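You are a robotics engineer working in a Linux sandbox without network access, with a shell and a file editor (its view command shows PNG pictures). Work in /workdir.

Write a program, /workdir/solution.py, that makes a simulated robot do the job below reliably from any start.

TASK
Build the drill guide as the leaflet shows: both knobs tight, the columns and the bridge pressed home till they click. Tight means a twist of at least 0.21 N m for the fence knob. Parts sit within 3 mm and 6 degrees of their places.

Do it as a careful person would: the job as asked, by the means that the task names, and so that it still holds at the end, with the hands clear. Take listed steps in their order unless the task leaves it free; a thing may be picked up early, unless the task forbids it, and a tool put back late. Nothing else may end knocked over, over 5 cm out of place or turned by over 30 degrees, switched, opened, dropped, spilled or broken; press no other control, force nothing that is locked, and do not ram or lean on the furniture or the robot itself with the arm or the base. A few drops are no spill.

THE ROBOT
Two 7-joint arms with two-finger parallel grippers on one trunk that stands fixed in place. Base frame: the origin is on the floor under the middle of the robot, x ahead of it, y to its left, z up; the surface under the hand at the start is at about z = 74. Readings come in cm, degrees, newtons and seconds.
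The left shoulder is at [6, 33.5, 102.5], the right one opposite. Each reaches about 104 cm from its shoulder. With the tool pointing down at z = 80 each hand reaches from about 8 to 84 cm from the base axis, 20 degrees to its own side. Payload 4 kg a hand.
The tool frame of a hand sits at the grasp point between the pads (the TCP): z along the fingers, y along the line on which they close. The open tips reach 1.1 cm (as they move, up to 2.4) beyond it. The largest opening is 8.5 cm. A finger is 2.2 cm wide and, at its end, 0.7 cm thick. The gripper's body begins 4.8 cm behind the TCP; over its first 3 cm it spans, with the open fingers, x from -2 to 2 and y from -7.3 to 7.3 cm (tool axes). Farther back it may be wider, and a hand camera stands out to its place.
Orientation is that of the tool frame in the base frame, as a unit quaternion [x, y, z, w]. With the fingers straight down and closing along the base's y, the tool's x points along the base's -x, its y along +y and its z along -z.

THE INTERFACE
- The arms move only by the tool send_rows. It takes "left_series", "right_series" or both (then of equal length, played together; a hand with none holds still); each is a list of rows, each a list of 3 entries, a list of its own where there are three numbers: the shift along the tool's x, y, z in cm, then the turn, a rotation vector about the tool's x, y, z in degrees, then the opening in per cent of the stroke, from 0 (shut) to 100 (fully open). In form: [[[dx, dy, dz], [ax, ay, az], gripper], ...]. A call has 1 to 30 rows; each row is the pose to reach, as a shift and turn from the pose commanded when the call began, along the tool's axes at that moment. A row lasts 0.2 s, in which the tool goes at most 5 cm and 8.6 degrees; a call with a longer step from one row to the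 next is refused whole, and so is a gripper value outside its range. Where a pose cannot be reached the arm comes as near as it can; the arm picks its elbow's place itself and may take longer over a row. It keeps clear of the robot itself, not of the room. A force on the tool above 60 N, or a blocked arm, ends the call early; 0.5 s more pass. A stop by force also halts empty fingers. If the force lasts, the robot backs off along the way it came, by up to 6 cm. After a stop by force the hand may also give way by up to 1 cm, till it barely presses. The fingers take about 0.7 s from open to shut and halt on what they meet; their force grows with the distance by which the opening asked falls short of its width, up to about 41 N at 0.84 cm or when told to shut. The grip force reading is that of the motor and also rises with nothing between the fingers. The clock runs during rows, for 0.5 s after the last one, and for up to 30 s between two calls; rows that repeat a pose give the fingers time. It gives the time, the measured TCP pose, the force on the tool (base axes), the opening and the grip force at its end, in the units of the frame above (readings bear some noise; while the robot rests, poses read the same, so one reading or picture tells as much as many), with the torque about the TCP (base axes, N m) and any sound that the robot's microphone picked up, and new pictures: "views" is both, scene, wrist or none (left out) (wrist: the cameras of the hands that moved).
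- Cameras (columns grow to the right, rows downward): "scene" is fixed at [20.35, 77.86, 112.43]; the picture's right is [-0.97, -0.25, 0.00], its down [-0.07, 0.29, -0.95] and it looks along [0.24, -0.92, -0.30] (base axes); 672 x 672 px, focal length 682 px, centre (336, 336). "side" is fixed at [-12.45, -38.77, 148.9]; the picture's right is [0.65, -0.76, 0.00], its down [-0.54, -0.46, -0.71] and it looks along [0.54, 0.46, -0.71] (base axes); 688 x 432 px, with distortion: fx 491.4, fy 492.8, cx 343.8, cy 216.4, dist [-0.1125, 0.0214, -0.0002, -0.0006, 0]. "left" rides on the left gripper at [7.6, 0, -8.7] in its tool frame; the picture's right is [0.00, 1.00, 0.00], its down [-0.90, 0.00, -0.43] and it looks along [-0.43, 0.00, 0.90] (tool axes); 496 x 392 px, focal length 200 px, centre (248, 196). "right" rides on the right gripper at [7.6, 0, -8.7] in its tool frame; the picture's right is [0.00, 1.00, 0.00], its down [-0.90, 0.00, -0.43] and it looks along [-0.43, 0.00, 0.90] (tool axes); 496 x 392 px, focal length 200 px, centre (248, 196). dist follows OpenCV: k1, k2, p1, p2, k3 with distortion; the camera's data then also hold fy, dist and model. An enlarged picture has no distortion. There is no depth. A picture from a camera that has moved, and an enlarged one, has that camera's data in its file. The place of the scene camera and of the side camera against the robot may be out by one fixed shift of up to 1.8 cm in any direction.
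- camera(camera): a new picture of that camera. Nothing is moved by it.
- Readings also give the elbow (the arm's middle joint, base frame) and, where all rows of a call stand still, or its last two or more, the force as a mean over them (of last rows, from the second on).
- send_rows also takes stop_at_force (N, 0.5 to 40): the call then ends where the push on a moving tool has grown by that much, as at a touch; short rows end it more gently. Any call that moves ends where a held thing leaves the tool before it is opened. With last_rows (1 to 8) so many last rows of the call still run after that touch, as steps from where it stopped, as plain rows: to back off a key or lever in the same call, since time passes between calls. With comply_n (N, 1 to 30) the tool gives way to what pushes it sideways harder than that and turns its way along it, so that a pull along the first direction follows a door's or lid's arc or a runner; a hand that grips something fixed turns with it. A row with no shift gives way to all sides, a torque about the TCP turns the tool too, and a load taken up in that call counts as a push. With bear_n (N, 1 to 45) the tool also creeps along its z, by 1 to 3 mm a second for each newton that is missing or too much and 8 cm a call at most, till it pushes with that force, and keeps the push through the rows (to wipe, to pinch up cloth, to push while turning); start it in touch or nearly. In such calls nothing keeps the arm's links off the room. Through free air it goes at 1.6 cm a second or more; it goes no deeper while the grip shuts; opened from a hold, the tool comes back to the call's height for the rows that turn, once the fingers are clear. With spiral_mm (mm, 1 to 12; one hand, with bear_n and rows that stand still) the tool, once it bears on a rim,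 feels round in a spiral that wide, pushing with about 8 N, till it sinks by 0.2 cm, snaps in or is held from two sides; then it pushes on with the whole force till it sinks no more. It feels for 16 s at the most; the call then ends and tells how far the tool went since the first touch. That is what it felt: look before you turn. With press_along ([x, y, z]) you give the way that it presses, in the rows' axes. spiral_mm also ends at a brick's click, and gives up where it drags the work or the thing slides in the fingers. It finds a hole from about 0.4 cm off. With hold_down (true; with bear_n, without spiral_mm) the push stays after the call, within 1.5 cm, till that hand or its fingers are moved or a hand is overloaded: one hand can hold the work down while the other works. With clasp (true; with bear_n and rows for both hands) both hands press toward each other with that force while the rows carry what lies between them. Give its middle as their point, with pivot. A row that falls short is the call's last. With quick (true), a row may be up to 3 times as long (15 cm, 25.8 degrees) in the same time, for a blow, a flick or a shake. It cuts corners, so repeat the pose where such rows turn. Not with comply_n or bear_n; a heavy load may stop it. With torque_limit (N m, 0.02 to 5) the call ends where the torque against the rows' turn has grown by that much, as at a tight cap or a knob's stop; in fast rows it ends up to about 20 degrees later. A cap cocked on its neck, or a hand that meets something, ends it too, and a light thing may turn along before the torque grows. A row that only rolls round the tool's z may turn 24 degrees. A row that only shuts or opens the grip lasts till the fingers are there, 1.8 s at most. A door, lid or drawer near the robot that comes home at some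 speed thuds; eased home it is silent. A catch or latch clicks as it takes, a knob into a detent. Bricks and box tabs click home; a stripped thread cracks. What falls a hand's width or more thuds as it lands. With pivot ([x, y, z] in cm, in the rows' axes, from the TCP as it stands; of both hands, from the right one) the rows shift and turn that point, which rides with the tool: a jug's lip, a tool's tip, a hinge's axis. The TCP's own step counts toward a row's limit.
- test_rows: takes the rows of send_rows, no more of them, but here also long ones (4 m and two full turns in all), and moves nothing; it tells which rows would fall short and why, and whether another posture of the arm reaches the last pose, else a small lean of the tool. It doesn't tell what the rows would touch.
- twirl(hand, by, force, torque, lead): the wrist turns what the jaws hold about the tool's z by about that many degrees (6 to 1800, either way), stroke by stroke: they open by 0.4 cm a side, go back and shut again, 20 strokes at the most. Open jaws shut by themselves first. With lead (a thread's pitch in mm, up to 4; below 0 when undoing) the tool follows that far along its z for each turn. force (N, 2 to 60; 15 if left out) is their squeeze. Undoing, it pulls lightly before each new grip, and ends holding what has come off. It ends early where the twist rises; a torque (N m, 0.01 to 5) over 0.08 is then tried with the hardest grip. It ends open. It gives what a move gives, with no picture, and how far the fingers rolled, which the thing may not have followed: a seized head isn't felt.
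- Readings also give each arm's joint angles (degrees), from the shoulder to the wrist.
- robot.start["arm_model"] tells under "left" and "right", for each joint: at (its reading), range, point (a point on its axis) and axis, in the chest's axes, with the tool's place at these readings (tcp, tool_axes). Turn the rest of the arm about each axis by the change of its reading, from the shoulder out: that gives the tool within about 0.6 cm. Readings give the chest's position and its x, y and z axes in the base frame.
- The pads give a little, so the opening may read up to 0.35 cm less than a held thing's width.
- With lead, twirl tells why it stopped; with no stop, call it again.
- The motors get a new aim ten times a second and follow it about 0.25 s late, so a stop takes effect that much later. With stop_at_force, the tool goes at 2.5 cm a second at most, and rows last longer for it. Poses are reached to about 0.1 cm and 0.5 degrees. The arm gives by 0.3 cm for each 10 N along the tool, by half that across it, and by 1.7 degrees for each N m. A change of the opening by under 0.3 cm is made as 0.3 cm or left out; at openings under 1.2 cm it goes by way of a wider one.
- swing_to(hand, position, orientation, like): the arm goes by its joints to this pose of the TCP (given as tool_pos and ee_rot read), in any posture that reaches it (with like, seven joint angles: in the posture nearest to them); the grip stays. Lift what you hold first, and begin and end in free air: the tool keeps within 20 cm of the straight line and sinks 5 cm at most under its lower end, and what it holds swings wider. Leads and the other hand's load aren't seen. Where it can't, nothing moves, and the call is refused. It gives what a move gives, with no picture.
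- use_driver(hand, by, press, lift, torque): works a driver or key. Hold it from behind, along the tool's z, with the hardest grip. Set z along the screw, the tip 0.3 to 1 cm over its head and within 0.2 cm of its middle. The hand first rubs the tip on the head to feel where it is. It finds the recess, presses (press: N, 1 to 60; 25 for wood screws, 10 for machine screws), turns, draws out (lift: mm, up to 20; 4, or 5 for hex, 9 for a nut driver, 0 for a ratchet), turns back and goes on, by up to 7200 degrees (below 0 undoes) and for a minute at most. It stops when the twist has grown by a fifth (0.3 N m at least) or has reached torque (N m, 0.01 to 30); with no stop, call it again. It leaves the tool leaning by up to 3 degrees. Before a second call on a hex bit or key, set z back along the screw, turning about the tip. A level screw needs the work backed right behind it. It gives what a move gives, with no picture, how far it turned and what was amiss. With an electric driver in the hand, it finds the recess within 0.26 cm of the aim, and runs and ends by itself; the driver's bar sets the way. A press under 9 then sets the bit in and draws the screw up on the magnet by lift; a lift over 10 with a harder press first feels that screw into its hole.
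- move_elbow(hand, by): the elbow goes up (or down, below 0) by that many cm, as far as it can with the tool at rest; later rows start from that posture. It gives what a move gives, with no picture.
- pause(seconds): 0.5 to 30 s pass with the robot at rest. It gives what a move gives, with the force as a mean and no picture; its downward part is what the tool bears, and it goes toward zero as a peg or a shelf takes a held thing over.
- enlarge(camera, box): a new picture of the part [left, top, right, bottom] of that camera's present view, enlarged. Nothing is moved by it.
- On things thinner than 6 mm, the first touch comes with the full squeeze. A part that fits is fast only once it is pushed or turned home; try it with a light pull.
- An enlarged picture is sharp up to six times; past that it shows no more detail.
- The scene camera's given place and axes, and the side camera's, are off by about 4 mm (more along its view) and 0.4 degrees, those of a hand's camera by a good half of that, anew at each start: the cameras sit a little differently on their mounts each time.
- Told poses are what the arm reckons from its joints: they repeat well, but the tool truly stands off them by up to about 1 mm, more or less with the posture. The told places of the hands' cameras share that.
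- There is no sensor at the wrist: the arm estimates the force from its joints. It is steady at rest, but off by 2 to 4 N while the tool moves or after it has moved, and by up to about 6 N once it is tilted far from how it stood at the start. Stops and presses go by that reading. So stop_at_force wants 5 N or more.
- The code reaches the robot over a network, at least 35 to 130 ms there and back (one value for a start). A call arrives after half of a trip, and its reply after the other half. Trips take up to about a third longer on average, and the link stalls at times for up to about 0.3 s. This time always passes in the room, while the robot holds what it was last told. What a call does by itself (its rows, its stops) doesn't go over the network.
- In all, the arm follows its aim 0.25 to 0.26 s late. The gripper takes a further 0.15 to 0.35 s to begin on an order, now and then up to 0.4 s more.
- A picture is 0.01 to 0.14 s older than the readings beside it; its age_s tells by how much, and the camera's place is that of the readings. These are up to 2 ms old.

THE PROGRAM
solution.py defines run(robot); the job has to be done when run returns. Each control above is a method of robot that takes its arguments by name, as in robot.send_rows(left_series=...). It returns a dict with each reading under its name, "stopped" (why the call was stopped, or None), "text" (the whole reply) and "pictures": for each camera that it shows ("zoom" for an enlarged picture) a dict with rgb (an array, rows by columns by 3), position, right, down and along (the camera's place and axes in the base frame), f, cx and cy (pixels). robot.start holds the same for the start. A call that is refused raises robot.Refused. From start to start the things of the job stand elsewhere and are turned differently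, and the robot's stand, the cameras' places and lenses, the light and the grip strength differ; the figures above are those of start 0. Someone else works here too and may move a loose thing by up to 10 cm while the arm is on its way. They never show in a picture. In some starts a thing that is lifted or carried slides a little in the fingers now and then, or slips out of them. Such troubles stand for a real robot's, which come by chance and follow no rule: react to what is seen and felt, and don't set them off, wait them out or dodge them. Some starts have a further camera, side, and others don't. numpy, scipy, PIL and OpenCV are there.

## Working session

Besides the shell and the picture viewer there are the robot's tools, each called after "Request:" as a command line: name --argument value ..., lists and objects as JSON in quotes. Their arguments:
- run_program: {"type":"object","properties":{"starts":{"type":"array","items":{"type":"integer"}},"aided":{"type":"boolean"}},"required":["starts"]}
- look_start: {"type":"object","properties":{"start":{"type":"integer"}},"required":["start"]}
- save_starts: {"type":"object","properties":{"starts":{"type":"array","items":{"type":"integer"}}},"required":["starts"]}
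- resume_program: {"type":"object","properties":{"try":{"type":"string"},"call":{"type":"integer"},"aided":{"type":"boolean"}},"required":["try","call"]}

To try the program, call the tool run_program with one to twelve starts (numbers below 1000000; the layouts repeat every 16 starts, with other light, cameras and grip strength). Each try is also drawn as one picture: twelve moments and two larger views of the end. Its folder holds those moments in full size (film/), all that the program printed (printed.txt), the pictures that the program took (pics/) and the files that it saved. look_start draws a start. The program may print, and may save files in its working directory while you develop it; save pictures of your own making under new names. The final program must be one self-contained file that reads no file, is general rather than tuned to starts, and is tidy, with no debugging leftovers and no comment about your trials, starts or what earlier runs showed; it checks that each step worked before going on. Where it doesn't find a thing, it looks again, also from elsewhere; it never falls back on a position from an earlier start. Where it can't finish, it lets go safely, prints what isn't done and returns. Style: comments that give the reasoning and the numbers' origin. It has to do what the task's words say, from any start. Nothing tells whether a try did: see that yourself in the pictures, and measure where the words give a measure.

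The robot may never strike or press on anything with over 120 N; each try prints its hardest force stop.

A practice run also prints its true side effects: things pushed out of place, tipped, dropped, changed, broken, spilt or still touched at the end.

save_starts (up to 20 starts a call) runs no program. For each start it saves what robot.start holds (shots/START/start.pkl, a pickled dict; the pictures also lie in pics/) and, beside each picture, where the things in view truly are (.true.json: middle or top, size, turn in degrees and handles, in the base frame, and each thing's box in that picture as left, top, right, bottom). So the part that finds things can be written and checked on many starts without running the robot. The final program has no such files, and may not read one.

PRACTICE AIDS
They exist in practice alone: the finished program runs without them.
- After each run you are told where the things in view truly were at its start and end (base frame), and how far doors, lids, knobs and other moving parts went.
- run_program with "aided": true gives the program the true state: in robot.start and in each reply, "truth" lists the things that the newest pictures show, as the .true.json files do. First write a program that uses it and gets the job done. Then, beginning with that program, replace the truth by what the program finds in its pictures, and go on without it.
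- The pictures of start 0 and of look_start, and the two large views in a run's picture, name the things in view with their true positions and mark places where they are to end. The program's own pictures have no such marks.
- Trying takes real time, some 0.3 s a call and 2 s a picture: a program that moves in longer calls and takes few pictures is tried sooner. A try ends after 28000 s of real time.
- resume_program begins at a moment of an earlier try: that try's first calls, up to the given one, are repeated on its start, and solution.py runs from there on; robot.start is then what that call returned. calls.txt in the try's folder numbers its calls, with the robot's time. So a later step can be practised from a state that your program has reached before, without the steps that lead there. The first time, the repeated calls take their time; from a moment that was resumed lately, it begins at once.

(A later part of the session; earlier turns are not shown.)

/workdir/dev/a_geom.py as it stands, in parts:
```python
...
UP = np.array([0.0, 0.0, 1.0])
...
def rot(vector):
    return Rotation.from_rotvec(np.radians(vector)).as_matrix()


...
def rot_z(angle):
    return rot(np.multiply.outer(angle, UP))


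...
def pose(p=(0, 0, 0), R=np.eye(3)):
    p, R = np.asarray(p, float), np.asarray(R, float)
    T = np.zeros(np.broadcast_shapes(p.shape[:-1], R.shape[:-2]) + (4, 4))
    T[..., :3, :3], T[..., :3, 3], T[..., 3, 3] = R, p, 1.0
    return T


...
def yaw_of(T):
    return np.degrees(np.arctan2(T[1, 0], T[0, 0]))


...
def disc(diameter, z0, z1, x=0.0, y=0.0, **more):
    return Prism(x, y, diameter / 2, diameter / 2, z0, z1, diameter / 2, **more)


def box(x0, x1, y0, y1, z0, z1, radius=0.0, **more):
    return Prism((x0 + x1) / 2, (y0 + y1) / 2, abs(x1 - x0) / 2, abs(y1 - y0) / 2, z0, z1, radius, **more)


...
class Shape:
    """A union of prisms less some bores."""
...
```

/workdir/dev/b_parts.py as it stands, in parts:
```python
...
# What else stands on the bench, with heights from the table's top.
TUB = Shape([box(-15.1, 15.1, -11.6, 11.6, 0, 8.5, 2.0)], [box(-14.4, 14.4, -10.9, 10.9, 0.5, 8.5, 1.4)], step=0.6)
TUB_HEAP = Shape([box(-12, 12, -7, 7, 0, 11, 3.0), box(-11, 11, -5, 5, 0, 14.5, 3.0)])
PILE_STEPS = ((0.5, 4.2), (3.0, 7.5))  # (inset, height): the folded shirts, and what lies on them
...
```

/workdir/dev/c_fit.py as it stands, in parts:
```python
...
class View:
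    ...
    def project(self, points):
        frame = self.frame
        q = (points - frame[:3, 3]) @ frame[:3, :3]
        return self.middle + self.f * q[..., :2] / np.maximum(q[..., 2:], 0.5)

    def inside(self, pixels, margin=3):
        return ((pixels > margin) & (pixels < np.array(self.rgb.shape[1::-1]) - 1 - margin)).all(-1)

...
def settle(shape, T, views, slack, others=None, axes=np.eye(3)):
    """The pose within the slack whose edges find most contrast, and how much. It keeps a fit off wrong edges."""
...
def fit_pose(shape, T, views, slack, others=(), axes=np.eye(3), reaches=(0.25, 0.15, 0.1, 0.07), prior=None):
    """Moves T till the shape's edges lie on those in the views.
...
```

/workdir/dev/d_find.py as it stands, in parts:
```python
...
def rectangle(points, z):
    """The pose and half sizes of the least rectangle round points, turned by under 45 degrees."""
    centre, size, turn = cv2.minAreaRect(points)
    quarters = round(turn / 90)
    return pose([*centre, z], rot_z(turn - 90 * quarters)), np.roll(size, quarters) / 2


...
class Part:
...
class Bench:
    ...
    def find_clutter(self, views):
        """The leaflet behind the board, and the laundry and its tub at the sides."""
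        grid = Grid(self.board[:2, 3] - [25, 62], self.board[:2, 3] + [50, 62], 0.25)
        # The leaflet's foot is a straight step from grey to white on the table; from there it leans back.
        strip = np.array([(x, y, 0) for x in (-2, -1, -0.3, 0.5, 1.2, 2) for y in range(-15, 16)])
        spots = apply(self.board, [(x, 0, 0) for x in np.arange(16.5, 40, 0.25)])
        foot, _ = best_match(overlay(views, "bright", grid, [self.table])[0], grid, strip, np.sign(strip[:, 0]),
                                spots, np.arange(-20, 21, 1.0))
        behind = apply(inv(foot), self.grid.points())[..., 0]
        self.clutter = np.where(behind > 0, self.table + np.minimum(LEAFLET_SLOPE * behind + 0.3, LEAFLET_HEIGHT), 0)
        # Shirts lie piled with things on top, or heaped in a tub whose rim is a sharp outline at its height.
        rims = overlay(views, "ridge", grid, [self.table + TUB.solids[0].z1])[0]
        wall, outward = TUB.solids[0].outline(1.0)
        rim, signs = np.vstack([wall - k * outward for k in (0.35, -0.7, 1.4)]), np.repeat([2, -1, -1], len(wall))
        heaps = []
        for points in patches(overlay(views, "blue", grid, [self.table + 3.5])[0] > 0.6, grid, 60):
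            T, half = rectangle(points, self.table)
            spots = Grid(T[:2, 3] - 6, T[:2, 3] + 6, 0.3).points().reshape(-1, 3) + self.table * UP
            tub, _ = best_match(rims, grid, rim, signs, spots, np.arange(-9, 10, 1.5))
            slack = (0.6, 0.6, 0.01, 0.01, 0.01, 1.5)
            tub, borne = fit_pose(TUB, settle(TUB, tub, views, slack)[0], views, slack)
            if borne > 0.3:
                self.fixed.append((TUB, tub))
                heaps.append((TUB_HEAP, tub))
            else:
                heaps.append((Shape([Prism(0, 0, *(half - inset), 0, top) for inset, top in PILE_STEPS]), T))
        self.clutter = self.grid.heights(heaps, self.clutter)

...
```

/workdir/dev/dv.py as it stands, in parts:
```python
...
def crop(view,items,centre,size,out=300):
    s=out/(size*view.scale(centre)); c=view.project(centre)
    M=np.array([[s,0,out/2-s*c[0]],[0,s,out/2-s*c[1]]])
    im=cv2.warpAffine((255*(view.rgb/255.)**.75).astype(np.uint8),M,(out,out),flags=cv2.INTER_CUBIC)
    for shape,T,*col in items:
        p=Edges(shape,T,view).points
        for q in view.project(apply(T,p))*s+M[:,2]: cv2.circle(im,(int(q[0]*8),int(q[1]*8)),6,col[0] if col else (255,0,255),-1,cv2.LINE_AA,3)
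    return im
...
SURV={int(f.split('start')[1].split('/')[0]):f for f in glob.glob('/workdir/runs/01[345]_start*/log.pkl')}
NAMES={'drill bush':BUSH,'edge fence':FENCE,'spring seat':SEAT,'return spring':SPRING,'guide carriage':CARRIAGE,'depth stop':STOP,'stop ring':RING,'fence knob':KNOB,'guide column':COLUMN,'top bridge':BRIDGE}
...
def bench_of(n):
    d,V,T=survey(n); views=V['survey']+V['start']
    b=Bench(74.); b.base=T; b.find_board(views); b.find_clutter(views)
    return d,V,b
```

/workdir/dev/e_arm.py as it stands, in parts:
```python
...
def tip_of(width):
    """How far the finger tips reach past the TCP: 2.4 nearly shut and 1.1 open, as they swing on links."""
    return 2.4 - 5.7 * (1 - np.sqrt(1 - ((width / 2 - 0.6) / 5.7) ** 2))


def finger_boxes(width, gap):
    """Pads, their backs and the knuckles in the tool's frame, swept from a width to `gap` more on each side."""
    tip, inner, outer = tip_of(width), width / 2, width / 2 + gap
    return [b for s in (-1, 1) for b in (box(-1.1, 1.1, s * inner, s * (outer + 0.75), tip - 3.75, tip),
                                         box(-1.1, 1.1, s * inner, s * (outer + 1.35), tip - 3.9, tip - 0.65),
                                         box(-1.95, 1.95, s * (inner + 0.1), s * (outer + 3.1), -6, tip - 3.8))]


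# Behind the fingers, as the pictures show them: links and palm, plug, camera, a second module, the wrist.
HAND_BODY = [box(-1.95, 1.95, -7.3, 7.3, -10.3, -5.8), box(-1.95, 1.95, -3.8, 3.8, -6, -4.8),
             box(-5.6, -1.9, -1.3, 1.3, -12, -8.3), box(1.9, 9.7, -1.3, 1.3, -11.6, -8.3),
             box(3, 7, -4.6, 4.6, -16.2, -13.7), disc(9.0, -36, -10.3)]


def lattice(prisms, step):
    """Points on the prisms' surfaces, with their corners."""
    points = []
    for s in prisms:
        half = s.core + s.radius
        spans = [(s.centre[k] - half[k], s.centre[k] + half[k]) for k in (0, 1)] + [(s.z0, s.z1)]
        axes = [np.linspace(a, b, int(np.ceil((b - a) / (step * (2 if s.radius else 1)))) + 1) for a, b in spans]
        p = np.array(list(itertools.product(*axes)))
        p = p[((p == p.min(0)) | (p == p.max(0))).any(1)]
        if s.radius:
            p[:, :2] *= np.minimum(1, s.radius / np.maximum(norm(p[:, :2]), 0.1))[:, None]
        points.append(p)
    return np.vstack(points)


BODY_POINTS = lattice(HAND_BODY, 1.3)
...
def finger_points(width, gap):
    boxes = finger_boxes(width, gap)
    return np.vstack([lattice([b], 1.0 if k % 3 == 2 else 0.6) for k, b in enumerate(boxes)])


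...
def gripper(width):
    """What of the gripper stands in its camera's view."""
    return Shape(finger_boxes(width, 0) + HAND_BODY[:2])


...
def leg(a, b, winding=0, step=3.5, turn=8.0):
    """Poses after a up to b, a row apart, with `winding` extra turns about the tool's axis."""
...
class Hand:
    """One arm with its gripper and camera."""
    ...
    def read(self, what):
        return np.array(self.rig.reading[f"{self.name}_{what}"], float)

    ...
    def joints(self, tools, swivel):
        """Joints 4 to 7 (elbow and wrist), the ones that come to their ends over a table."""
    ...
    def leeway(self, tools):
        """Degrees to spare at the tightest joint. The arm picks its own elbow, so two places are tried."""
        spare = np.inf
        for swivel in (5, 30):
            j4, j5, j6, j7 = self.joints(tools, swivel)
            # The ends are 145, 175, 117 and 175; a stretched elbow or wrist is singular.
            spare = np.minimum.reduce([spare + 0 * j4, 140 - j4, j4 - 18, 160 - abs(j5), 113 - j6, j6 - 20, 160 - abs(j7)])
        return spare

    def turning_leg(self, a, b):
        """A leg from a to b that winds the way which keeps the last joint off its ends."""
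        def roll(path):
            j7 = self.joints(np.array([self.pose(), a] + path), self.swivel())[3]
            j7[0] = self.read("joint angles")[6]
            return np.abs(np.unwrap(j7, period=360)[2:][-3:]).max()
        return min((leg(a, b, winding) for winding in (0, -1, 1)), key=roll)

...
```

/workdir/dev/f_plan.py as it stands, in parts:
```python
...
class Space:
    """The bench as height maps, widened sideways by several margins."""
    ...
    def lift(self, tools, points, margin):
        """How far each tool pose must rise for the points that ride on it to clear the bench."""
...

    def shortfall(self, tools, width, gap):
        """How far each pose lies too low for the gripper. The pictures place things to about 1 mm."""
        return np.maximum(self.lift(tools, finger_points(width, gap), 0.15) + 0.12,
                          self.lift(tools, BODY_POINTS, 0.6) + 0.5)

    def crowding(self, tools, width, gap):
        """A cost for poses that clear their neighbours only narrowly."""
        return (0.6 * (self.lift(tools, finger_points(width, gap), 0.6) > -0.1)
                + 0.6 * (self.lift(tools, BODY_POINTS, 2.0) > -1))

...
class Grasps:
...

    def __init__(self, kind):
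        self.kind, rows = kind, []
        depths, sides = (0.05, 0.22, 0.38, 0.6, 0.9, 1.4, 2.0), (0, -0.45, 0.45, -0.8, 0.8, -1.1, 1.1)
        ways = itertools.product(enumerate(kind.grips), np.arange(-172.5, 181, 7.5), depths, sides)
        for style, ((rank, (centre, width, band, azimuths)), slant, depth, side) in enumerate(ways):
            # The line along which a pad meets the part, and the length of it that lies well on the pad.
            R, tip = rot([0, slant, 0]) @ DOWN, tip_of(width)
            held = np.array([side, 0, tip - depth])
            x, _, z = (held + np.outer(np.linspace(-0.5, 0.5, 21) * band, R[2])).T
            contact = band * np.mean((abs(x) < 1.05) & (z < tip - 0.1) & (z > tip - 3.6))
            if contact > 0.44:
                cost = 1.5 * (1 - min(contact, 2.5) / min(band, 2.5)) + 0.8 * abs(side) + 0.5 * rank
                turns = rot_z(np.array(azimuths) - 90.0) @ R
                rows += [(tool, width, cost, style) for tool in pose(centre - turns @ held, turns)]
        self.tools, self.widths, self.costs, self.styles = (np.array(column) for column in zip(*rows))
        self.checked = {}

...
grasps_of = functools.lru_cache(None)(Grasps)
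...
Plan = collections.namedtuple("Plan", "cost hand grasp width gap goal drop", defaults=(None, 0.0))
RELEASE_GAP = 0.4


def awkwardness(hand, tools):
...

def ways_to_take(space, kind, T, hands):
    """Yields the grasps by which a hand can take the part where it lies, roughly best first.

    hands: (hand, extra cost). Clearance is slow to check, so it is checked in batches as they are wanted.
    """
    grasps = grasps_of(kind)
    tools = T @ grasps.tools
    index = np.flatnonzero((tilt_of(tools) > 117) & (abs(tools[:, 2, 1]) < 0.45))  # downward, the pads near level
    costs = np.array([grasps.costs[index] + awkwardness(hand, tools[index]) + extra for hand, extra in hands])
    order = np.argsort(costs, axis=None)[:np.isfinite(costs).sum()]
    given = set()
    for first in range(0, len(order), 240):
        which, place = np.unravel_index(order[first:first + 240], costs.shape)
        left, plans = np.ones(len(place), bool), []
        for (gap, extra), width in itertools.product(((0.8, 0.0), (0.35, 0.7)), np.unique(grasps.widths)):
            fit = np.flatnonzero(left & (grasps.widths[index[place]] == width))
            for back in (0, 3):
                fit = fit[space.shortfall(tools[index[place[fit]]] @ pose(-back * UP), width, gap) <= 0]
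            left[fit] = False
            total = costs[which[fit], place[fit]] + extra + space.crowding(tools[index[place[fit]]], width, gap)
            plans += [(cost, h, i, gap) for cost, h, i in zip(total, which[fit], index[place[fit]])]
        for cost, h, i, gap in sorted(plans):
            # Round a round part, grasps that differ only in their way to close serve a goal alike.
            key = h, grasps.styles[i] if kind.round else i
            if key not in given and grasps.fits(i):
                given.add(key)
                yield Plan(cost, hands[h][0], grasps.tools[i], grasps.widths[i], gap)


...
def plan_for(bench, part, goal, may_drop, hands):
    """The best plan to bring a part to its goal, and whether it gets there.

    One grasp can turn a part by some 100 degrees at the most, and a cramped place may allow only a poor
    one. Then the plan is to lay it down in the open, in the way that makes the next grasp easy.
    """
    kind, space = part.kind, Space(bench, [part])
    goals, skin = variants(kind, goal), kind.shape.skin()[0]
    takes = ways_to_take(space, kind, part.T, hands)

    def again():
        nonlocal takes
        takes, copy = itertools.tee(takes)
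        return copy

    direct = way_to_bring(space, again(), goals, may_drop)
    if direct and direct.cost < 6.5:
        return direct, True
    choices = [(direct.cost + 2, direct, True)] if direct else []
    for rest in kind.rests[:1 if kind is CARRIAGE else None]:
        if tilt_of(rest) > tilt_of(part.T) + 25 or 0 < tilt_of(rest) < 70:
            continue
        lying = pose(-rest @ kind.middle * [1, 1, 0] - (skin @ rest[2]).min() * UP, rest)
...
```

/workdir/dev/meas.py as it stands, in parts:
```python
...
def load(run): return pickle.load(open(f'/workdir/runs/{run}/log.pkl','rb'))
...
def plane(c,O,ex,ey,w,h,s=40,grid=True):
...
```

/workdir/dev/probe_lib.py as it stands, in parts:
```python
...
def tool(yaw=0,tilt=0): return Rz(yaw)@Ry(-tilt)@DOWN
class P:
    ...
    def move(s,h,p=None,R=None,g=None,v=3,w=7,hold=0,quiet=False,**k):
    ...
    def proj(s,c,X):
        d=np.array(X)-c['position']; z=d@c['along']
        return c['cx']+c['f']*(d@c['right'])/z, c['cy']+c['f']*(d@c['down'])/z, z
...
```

```bash
cd /workdir/dev; export OMP_NUM_THREADS=1; cat > t20.py <<'E'
from dv import *
ims=[]
for n in (21,23,25,26,17,18):
    d,V,b=bench_of(n); B=d['B']; T=[x for x in b.fixed if x[0] is TUB][0][1]; views=V['survey']+V['start']
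    out=[T[:2,3]-B[:2]]
    for hx,hy,w in ((15.1,11.6,.7),(15.0,11.5,.6),(15.25,11.75,.8)):
        S=Shape([box(-hx,hx,-hy,hy,8.1,8.5,2.0)],[box(-hx+w,hx-w,-hy+w,hy-w,8.1,8.5,1.4)],step=.6)
        sl=(.6,.6,.01,.01,.01,1.5)
        U,s=fit_pose(S,settle(S,T,views,sl)[0],views,sl); out+=[U[:2,3]-B[:2],round(s,2)]
    print(n,*out)
    if n in(21,25):
        U=pose(B+[3,44,-1.2]); S=Shape([box(-15,15,-11.5,11.5,0,8.5,2.0)],[box(-14.4,14.4,-10.9,10.9,.5,8.5,1.4)],step=.6)
        row=[crop(v,[(S,U)],B+c,12,380) for c in ([-10,33,5],[-10,54,7]) for v in views if v.inside(v.project(B+c),30)]
        ims.append(np.hstack((row+[np.zeros_like(row[0])]*4)[:4]))
cv2.imwrite('/tmp/a.png',np.vstack(ims)[...,::-1])
E
python t20.py
```

```text
21 [ 2.92 43.69] [ 2.99 43.71] 0.38 [ 2.97 43.66] 0.36 [ 3.13 43.83] 0.39
23 [ 2.74 43.93] [ 2.73 43.93] 0.35 [ 2.67 43.92] 0.34 [ 2.86 43.98] 0.39
25 [ 3.23 43.73] [ 3.28 43.72] 0.44 [ 3.24 43.79] 0.41 [ 2.8  43.84] 0.47
26 [ 2.57 43.75] [ 2.7  43.81] 0.38 [ 2.72 43.78] 0.36 [ 2.78 43.92] 0.39
17 [ 2.66 43.66] [ 2.64 43.67] 0.41 [ 3.27 43.57] 0.43 [ 2.72 43.78] 0.43
18 [ 3.38 43.69] [ 3.41 43.74] 0.45 [ 3.32 43.72] 0.43 [ 2.76 43.83] 0.45
```

View /tmp/a.png

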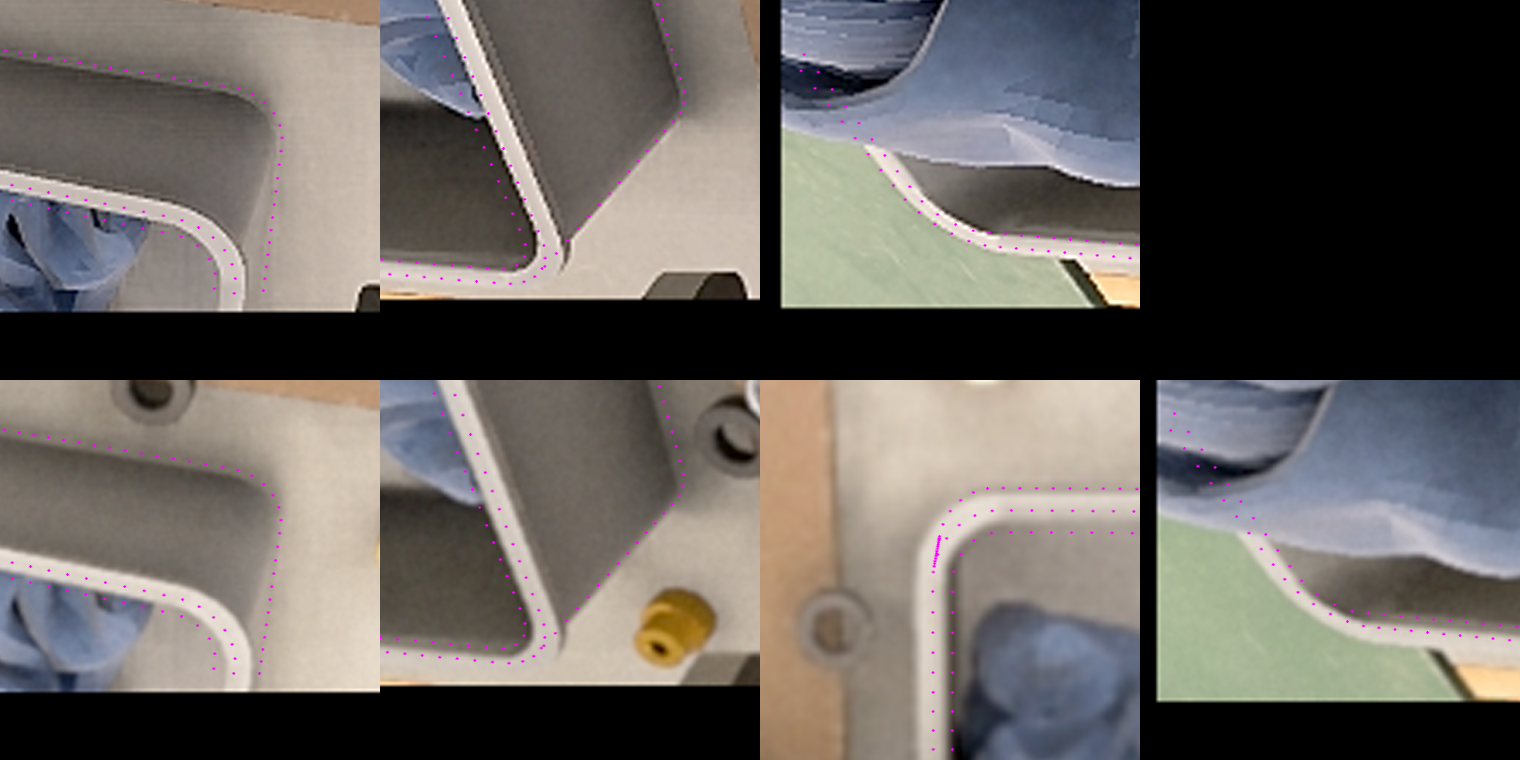

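```bash
cd /workdir/dev; export OMP_NUM_THREADS=1; python - <<'E'
s=open('b_parts.py').read()
i=s.index('TUB = Shape'); j=s.index('TUB_HEAP')
s=s[:i]+'''TUB = Shape([box(-15, 15, -11.5, 11.5, 0, 8.5, 2.0)], [box(-14.75, 14.75, -11.25, 11.25, 0.3, 8.5, 1.75)], step=0.6)
TUB_WITH_LIP = Shape(TUB.solids + [box(-15.45, 15.45, -11.95, 11.95, 8.2, 8.5, 2.45)], TUB.bores, step=0.6)
'''+s[j:]
open('b_parts.py','w').write(s)
s=open('d_find.py').read()
s=s.replace("wall - k * outward for k in (0.35, -0.7, 1.4)","wall + k * outward for k in (0.1, 1.15, -0.95)")
s=s.replace("fit_pose(TUB, settle(TUB, tub, views, slack)[0], views, slack)","fit_pose(TUB_WITH_LIP, settle(TUB_WITH_LIP, tub, views, slack)[0], views, slack)")
open('d_find.py','w').write(s)
s=open('e_arm.py').read()
s=s.replace("box(3, 7, -4.6, 4.6, -16.2, -13.7), disc(9.0, -36, -10.3)]","box(3, 7, -4.6, 4.6, -16.2, -13.7), disc(8.0, -22, -10.3), disc(9.5, -36, -22)]")
old=s[s.index("        spare = np.inf\n"):s.index("    def turning_leg")]
s=s.replace(old,'''        spare = np.inf
        for swivel in (5, 30):
            j4, j5, j6, j7 = self.joints(tools, swivel)
            # The ends are 145, 175, 117 and 175; a stretched elbow or wrist is singular. By swinging
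            # its elbow the arm gains some 45 degrees of roll, so the last joint never quite rules a pose out.
            spare = np.minimum.reduce([spare + 0 * j4, 140 - j4, j4 - 18, 160 - abs(j5), 113 - j6, j6 - 20,
                                       (190 - abs(j7)) / 4])
        return spare

''')
old=s[s.index("        def roll(path):"):s.index("        return min((leg(a, b, winding)")]
s=s.replace(old,'''        def roll(path):
            j7 = self.joints(np.array([self.pose(), a] + path), 15)[3]
            return abs(np.unwrap(np.append(self.read("joint angles")[6], j7), period=360)[-1])
''')
open('e_arm.py','w').write(s)
E
cat > t20.py <<'E'
from dv import *
for n in sorted(SURV):
    d,V,b=bench_of(n); B=d['B']; T=[x for x in b.fixed if x[0] is TUB]
    print(n,T and (T[0][1][:2,3]-B[:2],round(yaw_of(T[0][1]),1)),end='; ')
E
python t20.py; echo; python t18.py 21 23 | cut -c1-200
```

```text
16 (array([ 3.14, 44.22]), np.float64(0.0)); 17 (array([ 2.98, 44.03]), np.float64(0.1)); 18 (array([ 2.96, 44.12]), np.float64(-0.1)); 19 (array([ 2.94, 44.23]), np.float64(-0.2)); 20 (array([ 3.17, 44.2 ]), np.float64(-0.1)); 21 (array([ 3.13, 44.17]), np.float64(-0.3)); 22 (array([ 2.86, 44.27]), np.float64(0.2)); 23 (array([ 3.06, 44.32]), np.float64(0.0)); 24 (array([ 2.84, 44.19]), np.float64(0.3)); 25 (array([ 2.95, 44.04]), np.float64(0.2)); 26 (array([ 2.91, 44.18]), np.float64(0.4)); 27 (array([ 3.18, 44.2 ]), np.float64(-0.0)); 28 (array([ 2.96, 44.14]), np.float64(0.0)); 30 (array([ 2.97, 44.03]), np.float64(-0.1)); 31 (array([ 3.11, 44.11]), np.float64(-0.2)); 
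21 [ 7.16 31.79 -0.07] [-0.1  -0.76  0.64] [ 7.17 31.88 -0.14]
4452 26 10 3920 1
f -0.11 b -2.20 aw 1.3 cost 1.7 z [ 0.26  0.13 -0.96] x [ 0.03 -0.99 -0.13] tcp [ 6.39 30.58  2.01] [ 4.71 29.8  -1.01] [ 3.24 22.46  8.72] [ 7.1  1.3 -8.3]
f 0.04 b -2.04 aw 1.3 cost 1.7 z [ 0.26  0.13 -0.96] x [ 0.03 -0.99 -0.13] tcp [ 6.43 30.6   1.85] [ 4.75 29.82 -1.16] [ 3.28 22.48  8.57] [ 7.1  1.3 -8.3]
f -0.11 b 2.91 aw 1.3 cost 1.7 z [ 0.26  0.13 -0.96] x [-0.03  0.99  0.13] tcp [ 6.39 30.58  2.01] [ 4.71 29.8  -1.01] [ 2.68 39.11 10.84] [ 9.7 -1.3 -8.3]
f 0.04 b 3.06 aw 1.3 cost 1.7 z [ 0.26  0.13 -0.96] x [-0.03  0.99  0.13] tcp [ 6.43 30.6   1.85] [ 4.75 29.82 -1.16] [ 2.72 39.14 10.69] [ 9.7 -1.3 -8.3]
f 3.74 b 0.61 aw 1.4 cost 1.7 z [ 0.26  0.13 -0.96] x [ 0.03 -0.99 -0.13] tcp [ 6.49 30.63  1.64] [ 7.4  32.38  3.63] [ 7.64 31.94  7.14] [-1.95 -2.53 -4.8 ]
f 0.08 b 4.79 aw 0.6 cost 1.1 z [ 0.25  0.26 -0.93] x [ 0.07 -0.97 -0.25] tcp [ 6.42 30.62  1.89] [ 4.76 30.17 -1.2 ] [ 8.68 26.07 12.28] [  1.95  -4.87 -10.3 ]
f 0.08 b 4.79 aw 1.2 cost 1.1 z [ 0.25  0.26 -0.93] x [-0.07  0.97  0.25] tcp [ 6.42 30.62  1.89] [ 4.76 30.17 -1.2 ] [ 8.68 26.07 12.28] [ -1.95   4.87 -10.3 ]
23 [10.27 31.13  0.17] [-0.04  0.88  0.48] [10.27 31.03  0.12]
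4332 68 2 3720 0
f 0.19 b -0.41 aw 0.4 cost 1.1 z [-0.26  0.15 -0.96] x [-0.03  0.99  0.16] tcp [10.68 30.23  1.71] [12.43 29.67 -1.32] [13.78 37.39 10.66] [ 8.4  1.3 -8.3]
f 0.47 b -0.12 aw 0.4 cost 1.1 z [-0.26  0.15 -0.96] x [-0.03  0.99  0.16] tcp [10.6  30.27  1.42] [12.35 29.71 -1.6 ] [13.7  37.44 10.38] [ 8.4  1.3 -8.3]
f 0.95 b 0.36 aw 0.4 cost 1.1 z [-0.26  0.15 -0.96] x [-0.03  0.99  0.16] tcp [10.47 30.35  0.94] [12.22 29.79 -2.08] [13.57 37.51  9.9 ] [ 8.4  1.3 -8.3]
f 0.19 b 1.77 aw 0.4 cost 1.1 z [-0.26  0.15 -0.96] x [ 0.03 -0.99 -0.16] tcp [10.68 30.23  1.71] [12.43 29.67 -1.32] [ 9.89 23.93 15.29] [  4.    4.6 -13.7]
f 1.52 b 0.93 aw 0.4 cost 1.1 z [-0.26  0.15 -0.96] x [-0.03  0.99  0.16] tcp [10.32 30.44  0.37] [12.07 29.87 -2.66] [13.42 37.6   9.32] [ 8.4  1.3 -8.3]
f 0.47 b 2.06 aw 0.4 cost 1.1 z [-0.26  0.15 -0.96] x [ 0.03 -0.99 -0.16] tcp [10.6  30.27  1.42] [12.35 29.71 -1.6 ] [ 9.81 23.98 15.01] [  4.    4.6 -13.7]
f 1.72 b 0.98 aw 0.4 cost 1.7 z [-0.26  0.15 -0.96] x [-0.03  0.99  0.16] tcp [10.33 30.14  0.32] [ 7.97 29.26 -1.65] [13.43 37.3   9.28] [ 8.4  1.3 -8.3]
```

```bash
cd /workdir/dev; export OMP_NUM_THREADS=1; python - <<'E'
s=open('f_plan.py').read()
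old=s[s.index("    def shortfall"):s.index("    def crowding")]
s=s.replace(old,'''    def shortfall(self, tools, width, gap, care=1.0):
        """How far each pose lies too low for the gripper. The pictures place things to about 1 mm."""
        return np.maximum(self.lift(tools, finger_points(width, gap), 0.15 * care) + 0.12 * care,
                          self.lift(tools, BODY_POINTS, 0.6 * care) + 0.5 * care)

''')
s=s.replace('''        for (gap, extra), width in itertools.product(((0.8, 0.0), (0.35, 0.7)), np.unique(grasps.widths)):''',
'''        for (gap, care, extra), width in itertools.product(SQUEEZES, np.unique(grasps.widths)):''')
s=s.replace("@ pose(-back * UP), width, gap) <= 0]","@ pose(-back * UP), width, gap, care) <= 0]")
s=s.replace("RELEASE_GAP = 0.4\n","RELEASE_GAP = 0.4\nSQUEEZES = (0.8, 1.0, 0.0), (0.35, 1.0, 0.7), (0.3, 0.5, 2.0), (0.25, 0.0, 3.5)  # gap, share of the margins, cost\n")
open('f_plan.py','w').write(s)
E
cat > t21.py <<'E'
from dv import *
KN={k.name:k for k in NAMES.values()}
class R_:
    def __init__(s,d): s.reading=d
rng=np.random.default_rng(1)
for n in map(int,sys.argv[1:]):
    d,V,b=bench_of(n); B=d['B']
    b.loose=[Part(KN[k],T,s) for k,T,s in pickle.load(open(f'cache/parts{n}.pkl','rb'))]
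    p=[p for p in b.loose if p.kind is BUSH][0]; H=[(Hand(R_(d['start']),h),0) for h in('left','right')]
    tub=[x for x in b.fixed if x[0] is TUB][0][1]
    for k in range(6):
        tub[1,3]=B[1]+44+rng.normal()*.12
        R=rot(rng.normal(size=3)*3)@rot([-90 if n==21 else -73.5,rng.uniform(0,360)*0,0])@rot_z(rng.uniform(0,360)); p.T=pose(B+([6.9,31.4,.1] if n==21 else [10.2,30.75,0])+rng.normal(size=3)*.07-R@[0,0,1.1],R)
        t0=time.time(); L=list(ways_to_take(Space(b,[p]),BUSH,p.T,H)); L.sort(key=lambda q:q.cost)
        print(n,len(L),'%.1fs'%(time.time()-t0),*[('%.1f'%q.cost,q.gap,(p.T@q.grasp)[:3,2],'x',(p.T@q.grasp)[1,0].round(1)) for q in L[:2]])
E
python t21.py 21 23
```

```text
21 0 1.0s
21 0 0.7s
21 1 0.7s ('9.3', 0.25, array([ 0.37,  0.11, -0.92]), 'x', np.float64(-1.0))
21 0 0.7s
21 4 0.7s ('5.6', 0.3, array([ 0.18,  0.18, -0.97]), 'x', np.float64(1.0)) ('5.6', 0.3, array([ 0.18,  0.18, -0.97]), 'x', np.float64(1.0))
21 0 0.6s
23 7 0.9s ('5.1', 0.25, array([-0.2 ,  0.23, -0.95]), 'x', np.float64(1.0)) ('5.1', 0.25, array([-0.2 ,  0.23, -0.95]), 'x', np.float64(1.0))
23 0 0.7s
23 0 0.7s
23 1 0.7s ('6.6', 0.25, array([-0.19,  0.05, -0.98]), 'x', np.float64(1.0))
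23 0 0.5s
23 5 0.6s ('5.2', 0.25, array([-0.1 ,  0.12, -0.99]), 'x', np.float64(1.0)) ('5.2', 0.25, array([-0.1 ,  0.12, -0.99]), 'x', np.float64(1.0))
```

```bash
cd /workdir; cat dev/probe_lib.py > solution.py; cat >> solution.py <<'E'
def run(robot):
    s=P(robot); h='left'; c=robot.start['pictures']['scene']; out=[]
    e=np.array(c['position']); p=np.array([40,20 if e[1]>0 else 5,e[2]-2]); print(e)
    p[2]=min(p[2],112)
    a=np.degrees(np.arctan2(*(e-p)[1::-1]))
    s.move('right',[30,-45,104],v=4)
    for yaw in (a,a+90):
        s.move(h,p,tool((yaw+90)%180-90+0),g=38,hold=3,v=4,w=8)
        u,v,z=s.proj(c,p+[0,0,8]); w=c['f']*14/z
        r=robot.enlarge(camera='scene',box=[int(max(u-w,0)),int(max(v-w,0)),int(min(u+w,671)),int(min(v+w,671))])
        out.append((r['pictures']['zoom'],s.pose(h)))
    pickle.dump(out,open('log.pkl','wb'))
E
```

```text
(no output)
```

Request:
run_program --starts '[0]'

```text
start 0: the program ran to its end; ended at 10 s after 5 calls; force stops 0; side effects: none; picture: runs/016_start0/film.png
truly, at the start (base frame, cm): drill bush middle [26.0, 14.0, 76.3], turned -54.0 degrees; edge fence middle [29.5, -6.4, 76.5], turned 81.0 degrees; spring seat middle [54.7, 11.1, 75.7], turned 157.0 degrees; return spring middle [43.5, 22.0, 78.2], turned -90.0 degrees; spring seat middle [32.5, 12.8, 75.7], turned -161.0 degrees; return spring middle [43.5, 15.5, 78.2], turned -90.0 degrees; guide carriage middle [51.3, -20.6, 80.6], turned -132.0 degrees; depth stop middle [24.0, -29.2, 78.2], turned -76.0 degrees; stop ring middle [41.3, 26.8, 75.3], turned -107.0 degrees; fence knob middle [32.8, -17.4, 76.2], turned 13.0 degrees; guide column middle [51.5, 22.0, 83.5], turned 90.0 degrees; fence knob middle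 [23.3, -4.2, 76.2], turned 46.0 degrees; guide column middle [51.5, 15.5, 83.5], turned 90.0 degrees; top bridge middle [38.8, -23.0, 76.0], turned -90.0 degrees; chalk reel middle [49.5, -41.6, 79.4], turned -78.0 degrees; blue work t-shirt middle [44.9, 40.7, 79.0], its own corners (two of the hem, then the upper outer ends) [[40.6, 30.8, 74.6], [42.4, 34.0, 74.5], [48.9, 31.0, 77.4], [47.4, 31.0, 74.8]], the middle of its top edge [47.0, 46.6, 82.2], 12% lying open
truly, at the end (base frame, cm): drill bush middle [26.0, 14.0, 76.3], turned -54.0 degrees; edge fence middle [29.5, -6.4, 76.5], turned 81.0 degrees; spring seat middle [54.7, 11.1, 75.7], turned 157.0 degrees; return spring middle [43.5, 22.0, 78.2], turned -90.0 degrees; spring seat middle [32.5, 12.8, 75.7], turned -161.0 degrees; return spring middle [43.5, 15.5, 78.2], turned -90.0 degrees; guide carriage middle [51.3, -20.6, 80.6], turned -132.0 degrees; depth stop middle [24.0, -29.2, 78.2], turned -76.0 degrees; stop ring middle [41.3, 26.8, 75.3], turned -107.0 degrees; fence knob middle [32.8, -17.4, 76.2], turned 13.0 degrees; guide column middle [51.5, 22.0, 83.5], turned 90.0 degrees; fence knob middle [23.3, -4.2, 76.2], turned 46.0 degrees; guide column middle [51.5, 15.5, 83.5], turned 90.0 degrees; top bridge middle [38.8, -23.0, 76.0], turned -90.0 degrees; earplug box middle [37.5, -41.5, 79.1], turned -98.0 degrees; folded blue work t-shirt middle [40.4, -49.9, 76.9], turned -89.0 degrees
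[ 20.35  77.86 112.43]
2.5 r [-101, 32, -111, 110, 30, 83, 163] [29.9, -44.97, 103.99] F [2.0, -0.8, 1.1] M [0.19, 0.34, 0.12] w 8.5 0.1 err [-0.1   0.03 -0.01] [ 0.1 -0.   0. ]
5.8 l [-27, 49, -113, 86, 47, 109, 175] [39.99, 19.98, 110.46] F [0.5, 0.5, 0.1] M [-0.06, -0.02, -0.13] w 3.29 0.3 err [-0.01 -0.02  0.03] [-0.1  0.3  0.2]
9.5 l [-34, 29, -90, 86, 29, 93, 107] [39.98, 19.95, 110.45] F [1.5, 0.7, -0.6] M [-0.23, 0.05, -0.07] w 3.29 0.0 err [-0.02 -0.05  0.02] [ 0.1  0.  -0. ]
```

```bash
cd /workdir/dev; export OMP_NUM_THREADS=1; cat > t22.py <<'E'
from dv import *
ims=[]
for c,(p,R) in pickle.load(open('/workdir/runs/016_start0/log.pkl','rb')):
    c={k:np.array(v) if k!='f' else v for k,v in c.items()}
    k=int(abs(R[:,1]@c['right'])>abs(R[:,0]@c['right']))
    im=plane(c,p-8*R[:,2],R[:,k],-R[:,2],22,24,36); im=(255*(im/255.)**.55).astype(np.uint8)
    f=lambda a,z:(int((a+11)*36),int((z+20)*36))
    for s in finger_boxes(3.29,0)+HAND_BODY:
        h=s.core+s.radius; cv2.rectangle(im,f(s.centre[k]-h[k],s.z0),f(s.centre[k]+h[k],s.z1),(255,0,255),1)
    for a in range(-10,11,2): cv2.putText(im,str(a),f(a,3.8),0,.45,(255,0,0)); cv2.line(im,f(a,3),f(a,4),(255,0,0))
    for z in range(-18,3,2): cv2.putText(im,str(z),f(-11,z),0,.45,(255,0,0)); cv2.line(im,f(-11,z),f(-10,z),(255,0,0))
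    ims.append(im)
cv2.imwrite('/tmp/a.png',np.hstack(ims)[...,::-1])
E
python t22.py
```

```text
(no output)
```

View /tmp/a.png

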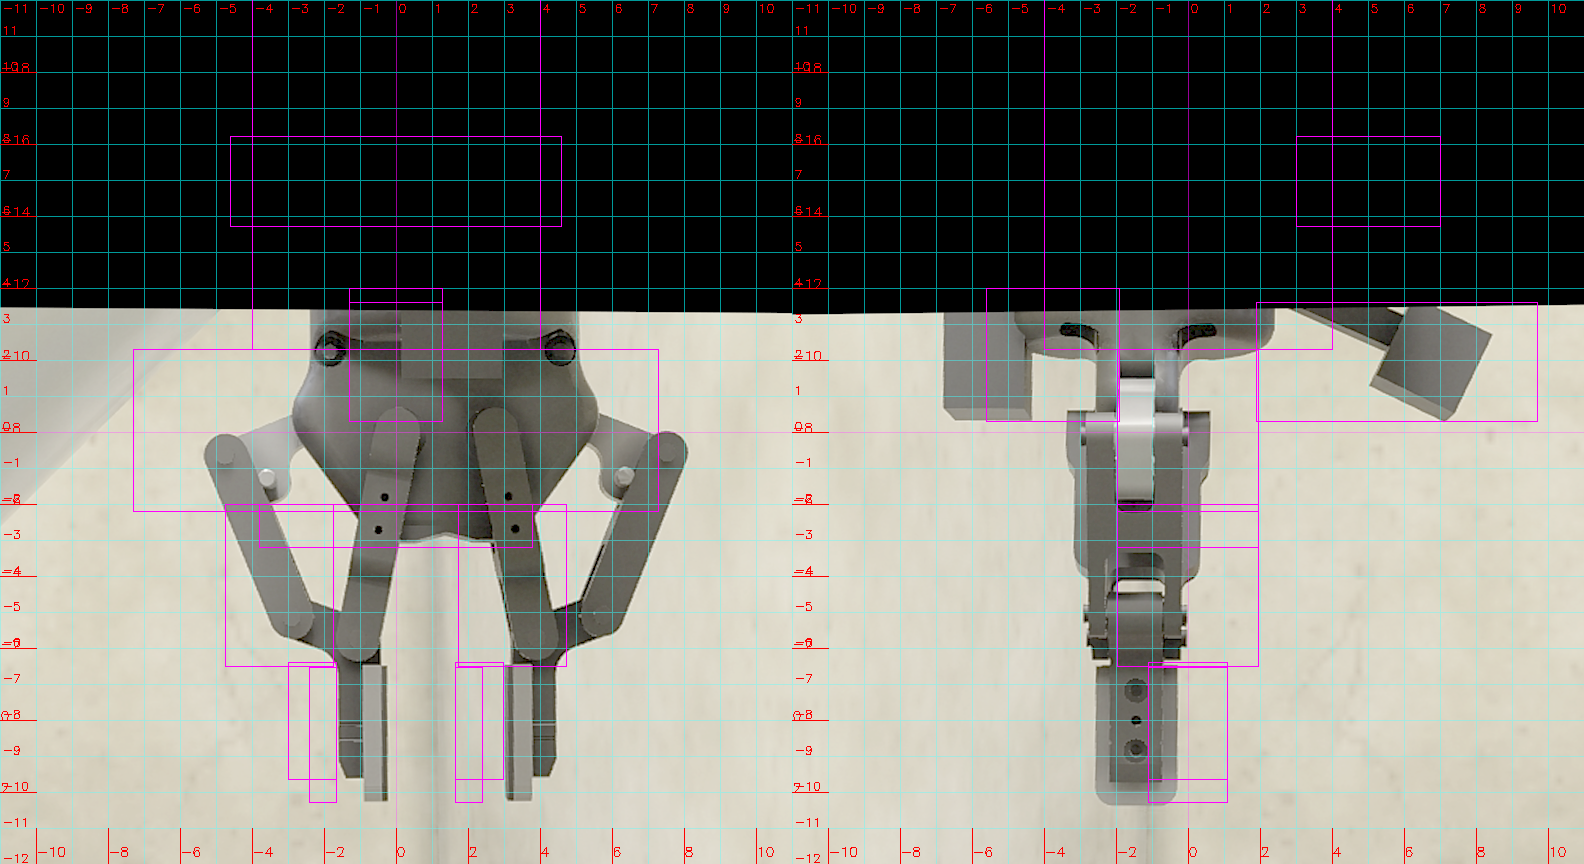

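```bash
cd /workdir/dev; export OMP_NUM_THREADS=1; python - <<'E'
s=open('e_arm.py').read()
old=s[s.index("def finger_boxes"):s.index("def lattice")]
s=s.replace(old,'''def finger_boxes(width, gap):
    """The fingers in the tool's frame, as pictures show them, swept from a width to `gap` more on each side."""
    tip, inner, outer = tip_of(width), width / 2, width / 2 + gap
    spans = [(1.1, inner, outer + 0.75, tip - 3.75, tip),  # pad: half thickness, from and to in y, from and to in z
             (0.8, inner, outer + 1.35, tip - 3.9, tip - 0.65),  # its back
             (1.4, inner + 0.1, outer + 1.3, tip - 6.2, tip - 3.8),  # its joint
             (1.8, inner + 0.1, outer + 1.2, -7, tip - 6.1),  # inner link
             (0.85, outer, outer + 3.3, tip - 6.2, tip - 4.3),  # knuckle
             (0.6, outer, min(outer + 4.8, 7.3), -9, tip - 6)]  # outer link
    return [box(-half, half, s * y0, s * y1, z0, z1) for half, y0, y1, z0, z1 in spans for s in (-1, 1)]


# Behind the fingers: palm, hinges, plug, camera and its bracket, a second module, the wrist.
HAND_BODY = [box(-1.25, 1.25, -4.3, 4.3, -10.3, -4.8), box(-2, 2, -3, 3, -8.7, -6.8),
             box(-5.4, -2.9, -1.4, 1.4, -12, -8.3), box(6.4, 9.9, -1.3, 1.3, -11.6, -8.3),
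             box(3.7, 7, -1, 1, -12.5, -10.2), box(3, 7, -4.6, 4.6, -16.2, -13.7),
             disc(7.7, -22, -10.1), disc(9.5, -36, -22)]


''')
s=s.replace("lattice([b], 1.0 if k % 3 == 2 else 0.6)","lattice([b], 0.6 if k < 4 else 1.0)")
open('e_arm.py','w').write(s)
s=open('f_plan.py').read()
s=s.replace('''    def __init__(self, kind):
        self.kind, rows = kind, []
''','''    def __init__(self, kind, shift):
        """shift: the share of a step by which the table's angles are moved, to make further tables."""
        self.kind, rows = kind, []
''')
s=s.replace("np.arange(-172.5, 181, 7.5), depths, sides)","np.arange(-172.5, 181, 7.5) + 7.5 * shift[0], depths, sides)")
s=s.replace("turns = rot_z(np.array(azimuths) - 90.0) @ R","turns = rot_z(np.array(azimuths) - 90.0 + 15 * shift[1] * (azimuths is ANY_WAY)) @ R")
s=s.replace('''def ways_to_take(space, kind, T, hands):''','''def ways_to_take(space, kind, T, hands, shift=(0, 0)):''').replace("grasps = grasps_of(kind)","grasps = grasps_of(kind, shift)")
s=s.replace('''    takes = ways_to_take(space, kind, part.T, hands)

''','''    takes = ways_to_take(space, kind, part.T, hands)
    if next(ways_to_take(space, kind, part.T, hands), NO_WAY).cost > 4:  # cramped: every degree counts
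        finer = itertools.product((0, 1 / 3, 2 / 3), (0, 0.25, 0.5, 0.75))
        takes = iter(sorted((plan for shift in finer for plan in ways_to_take(space, kind, part.T, hands, shift)),
                            key=lambda plan: plan.cost))

''')
s=s.replace("RELEASE_GAP = 0.4\n","NO_WAY = Plan(np.inf, None, None, 0, 0)\nRELEASE_GAP = 0.4\n")
open('f_plan.py','w').write(s)
s=open('t21.py').read()
s=s.replace("L=list(ways_to_take(Space(b,[p]),BUSH,p.T,H));","sp=Space(b,[p]); L=list(ways_to_take(sp,BUSH,p.T,H)); print(len(L),end=' '); L=[q for sh in itertools.product((0,1/3,2/3),(0,.25,.5,.75)) for q in ways_to_take(sp,BUSH,p.T,H,sh)];")
open('t21.py','w').write(s)
E
python t21.py 21 23
```

```text
18 21 113 9.4s ('4.8', 0.3, array([ 0.15,  0.21, -0.97]), 'x', np.float64(1.0)) ('4.8', 0.3, array([ 0.21,  0.24, -0.95]), 'x', np.float64(-1.0))
10 21 99 7.8s ('3.5', 0.8, array([ 0.16,  0.21, -0.96]), 'x', np.float64(1.0)) ('4.8', 0.3, array([ 0.23,  0.25, -0.94]), 'x', np.float64(-1.0))
20 21 134 6.4s ('3.6', 0.8, array([ 0.18,  0.2 , -0.96]), 'x', np.float64(1.0)) ('3.6', 0.8, array([ 0.25,  0.11, -0.96]), 'x', np.float64(-1.0))
4 21 60 6.9s ('5.8', 0.3, array([ 0.19,  0.21, -0.96]), 'x', np.float64(1.0)) ('5.8', 0.3, array([ 0.19,  0.21, -0.96]), 'x', np.float64(1.0))
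9 21 86 7.6s ('4.4', 0.35, array([ 0.18,  0.22, -0.96]), 'x', np.float64(1.0)) ('5.0', 0.3, array([ 0.24,  0.22, -0.94]), 'x', np.float64(-1.0))
1 21 43 6.7s ('4.4', 0.35, array([ 0.17,  0.22, -0.96]), 'x', np.float64(1.0)) ('5.6', 0.3, array([ 0.18,  0.18, -0.97]), 'x', np.float64(1.0))
11 23 147 6.8s ('2.7', 0.35, array([-0.26,  0.18, -0.95]), 'x', np.float64(1.0)) ('3.4', 0.35, array([-0.26,  0.18, -0.95]), 'x', np.float64(1.0))
9 23 83 8.6s ('2.6', 0.8, array([-0.2 ,  0.16, -0.97]), 'x', np.float64(1.0)) ('2.7', 0.8, array([-0.27,  0.15, -0.95]), 'x', np.float64(1.0))
10 23 161 8.5s ('2.8', 0.8, array([-0.3 ,  0.13, -0.95]), 'x', np.float64(1.0)) ('2.8', 0.8, array([-0.3 ,  0.13, -0.95]), 'x', np.float64(-1.0))
7 23 128 9.5s ('2.7', 0.35, array([-0.26,  0.18, -0.95]), 'x', np.float64(1.0)) ('3.3', 0.8, array([-0.31,  0.04, -0.95]), 'x', np.float64(-1.0))
7 23 119 8.1s ('2.8', 0.35, array([-0.26,  0.21, -0.94]), 'x', np.float64(1.0)) ('3.4', 0.35, array([-0.26,  0.16, -0.95]), 'x', np.float64(1.0))
4 23 71 10.2s ('2.7', 0.8, array([-0.22,  0.16, -0.96]), 'x', np.float64(1.0)) ('2.7', 0.8, array([-0.28,  0.03, -0.96]), 'x', np.float64(-1.0))
```

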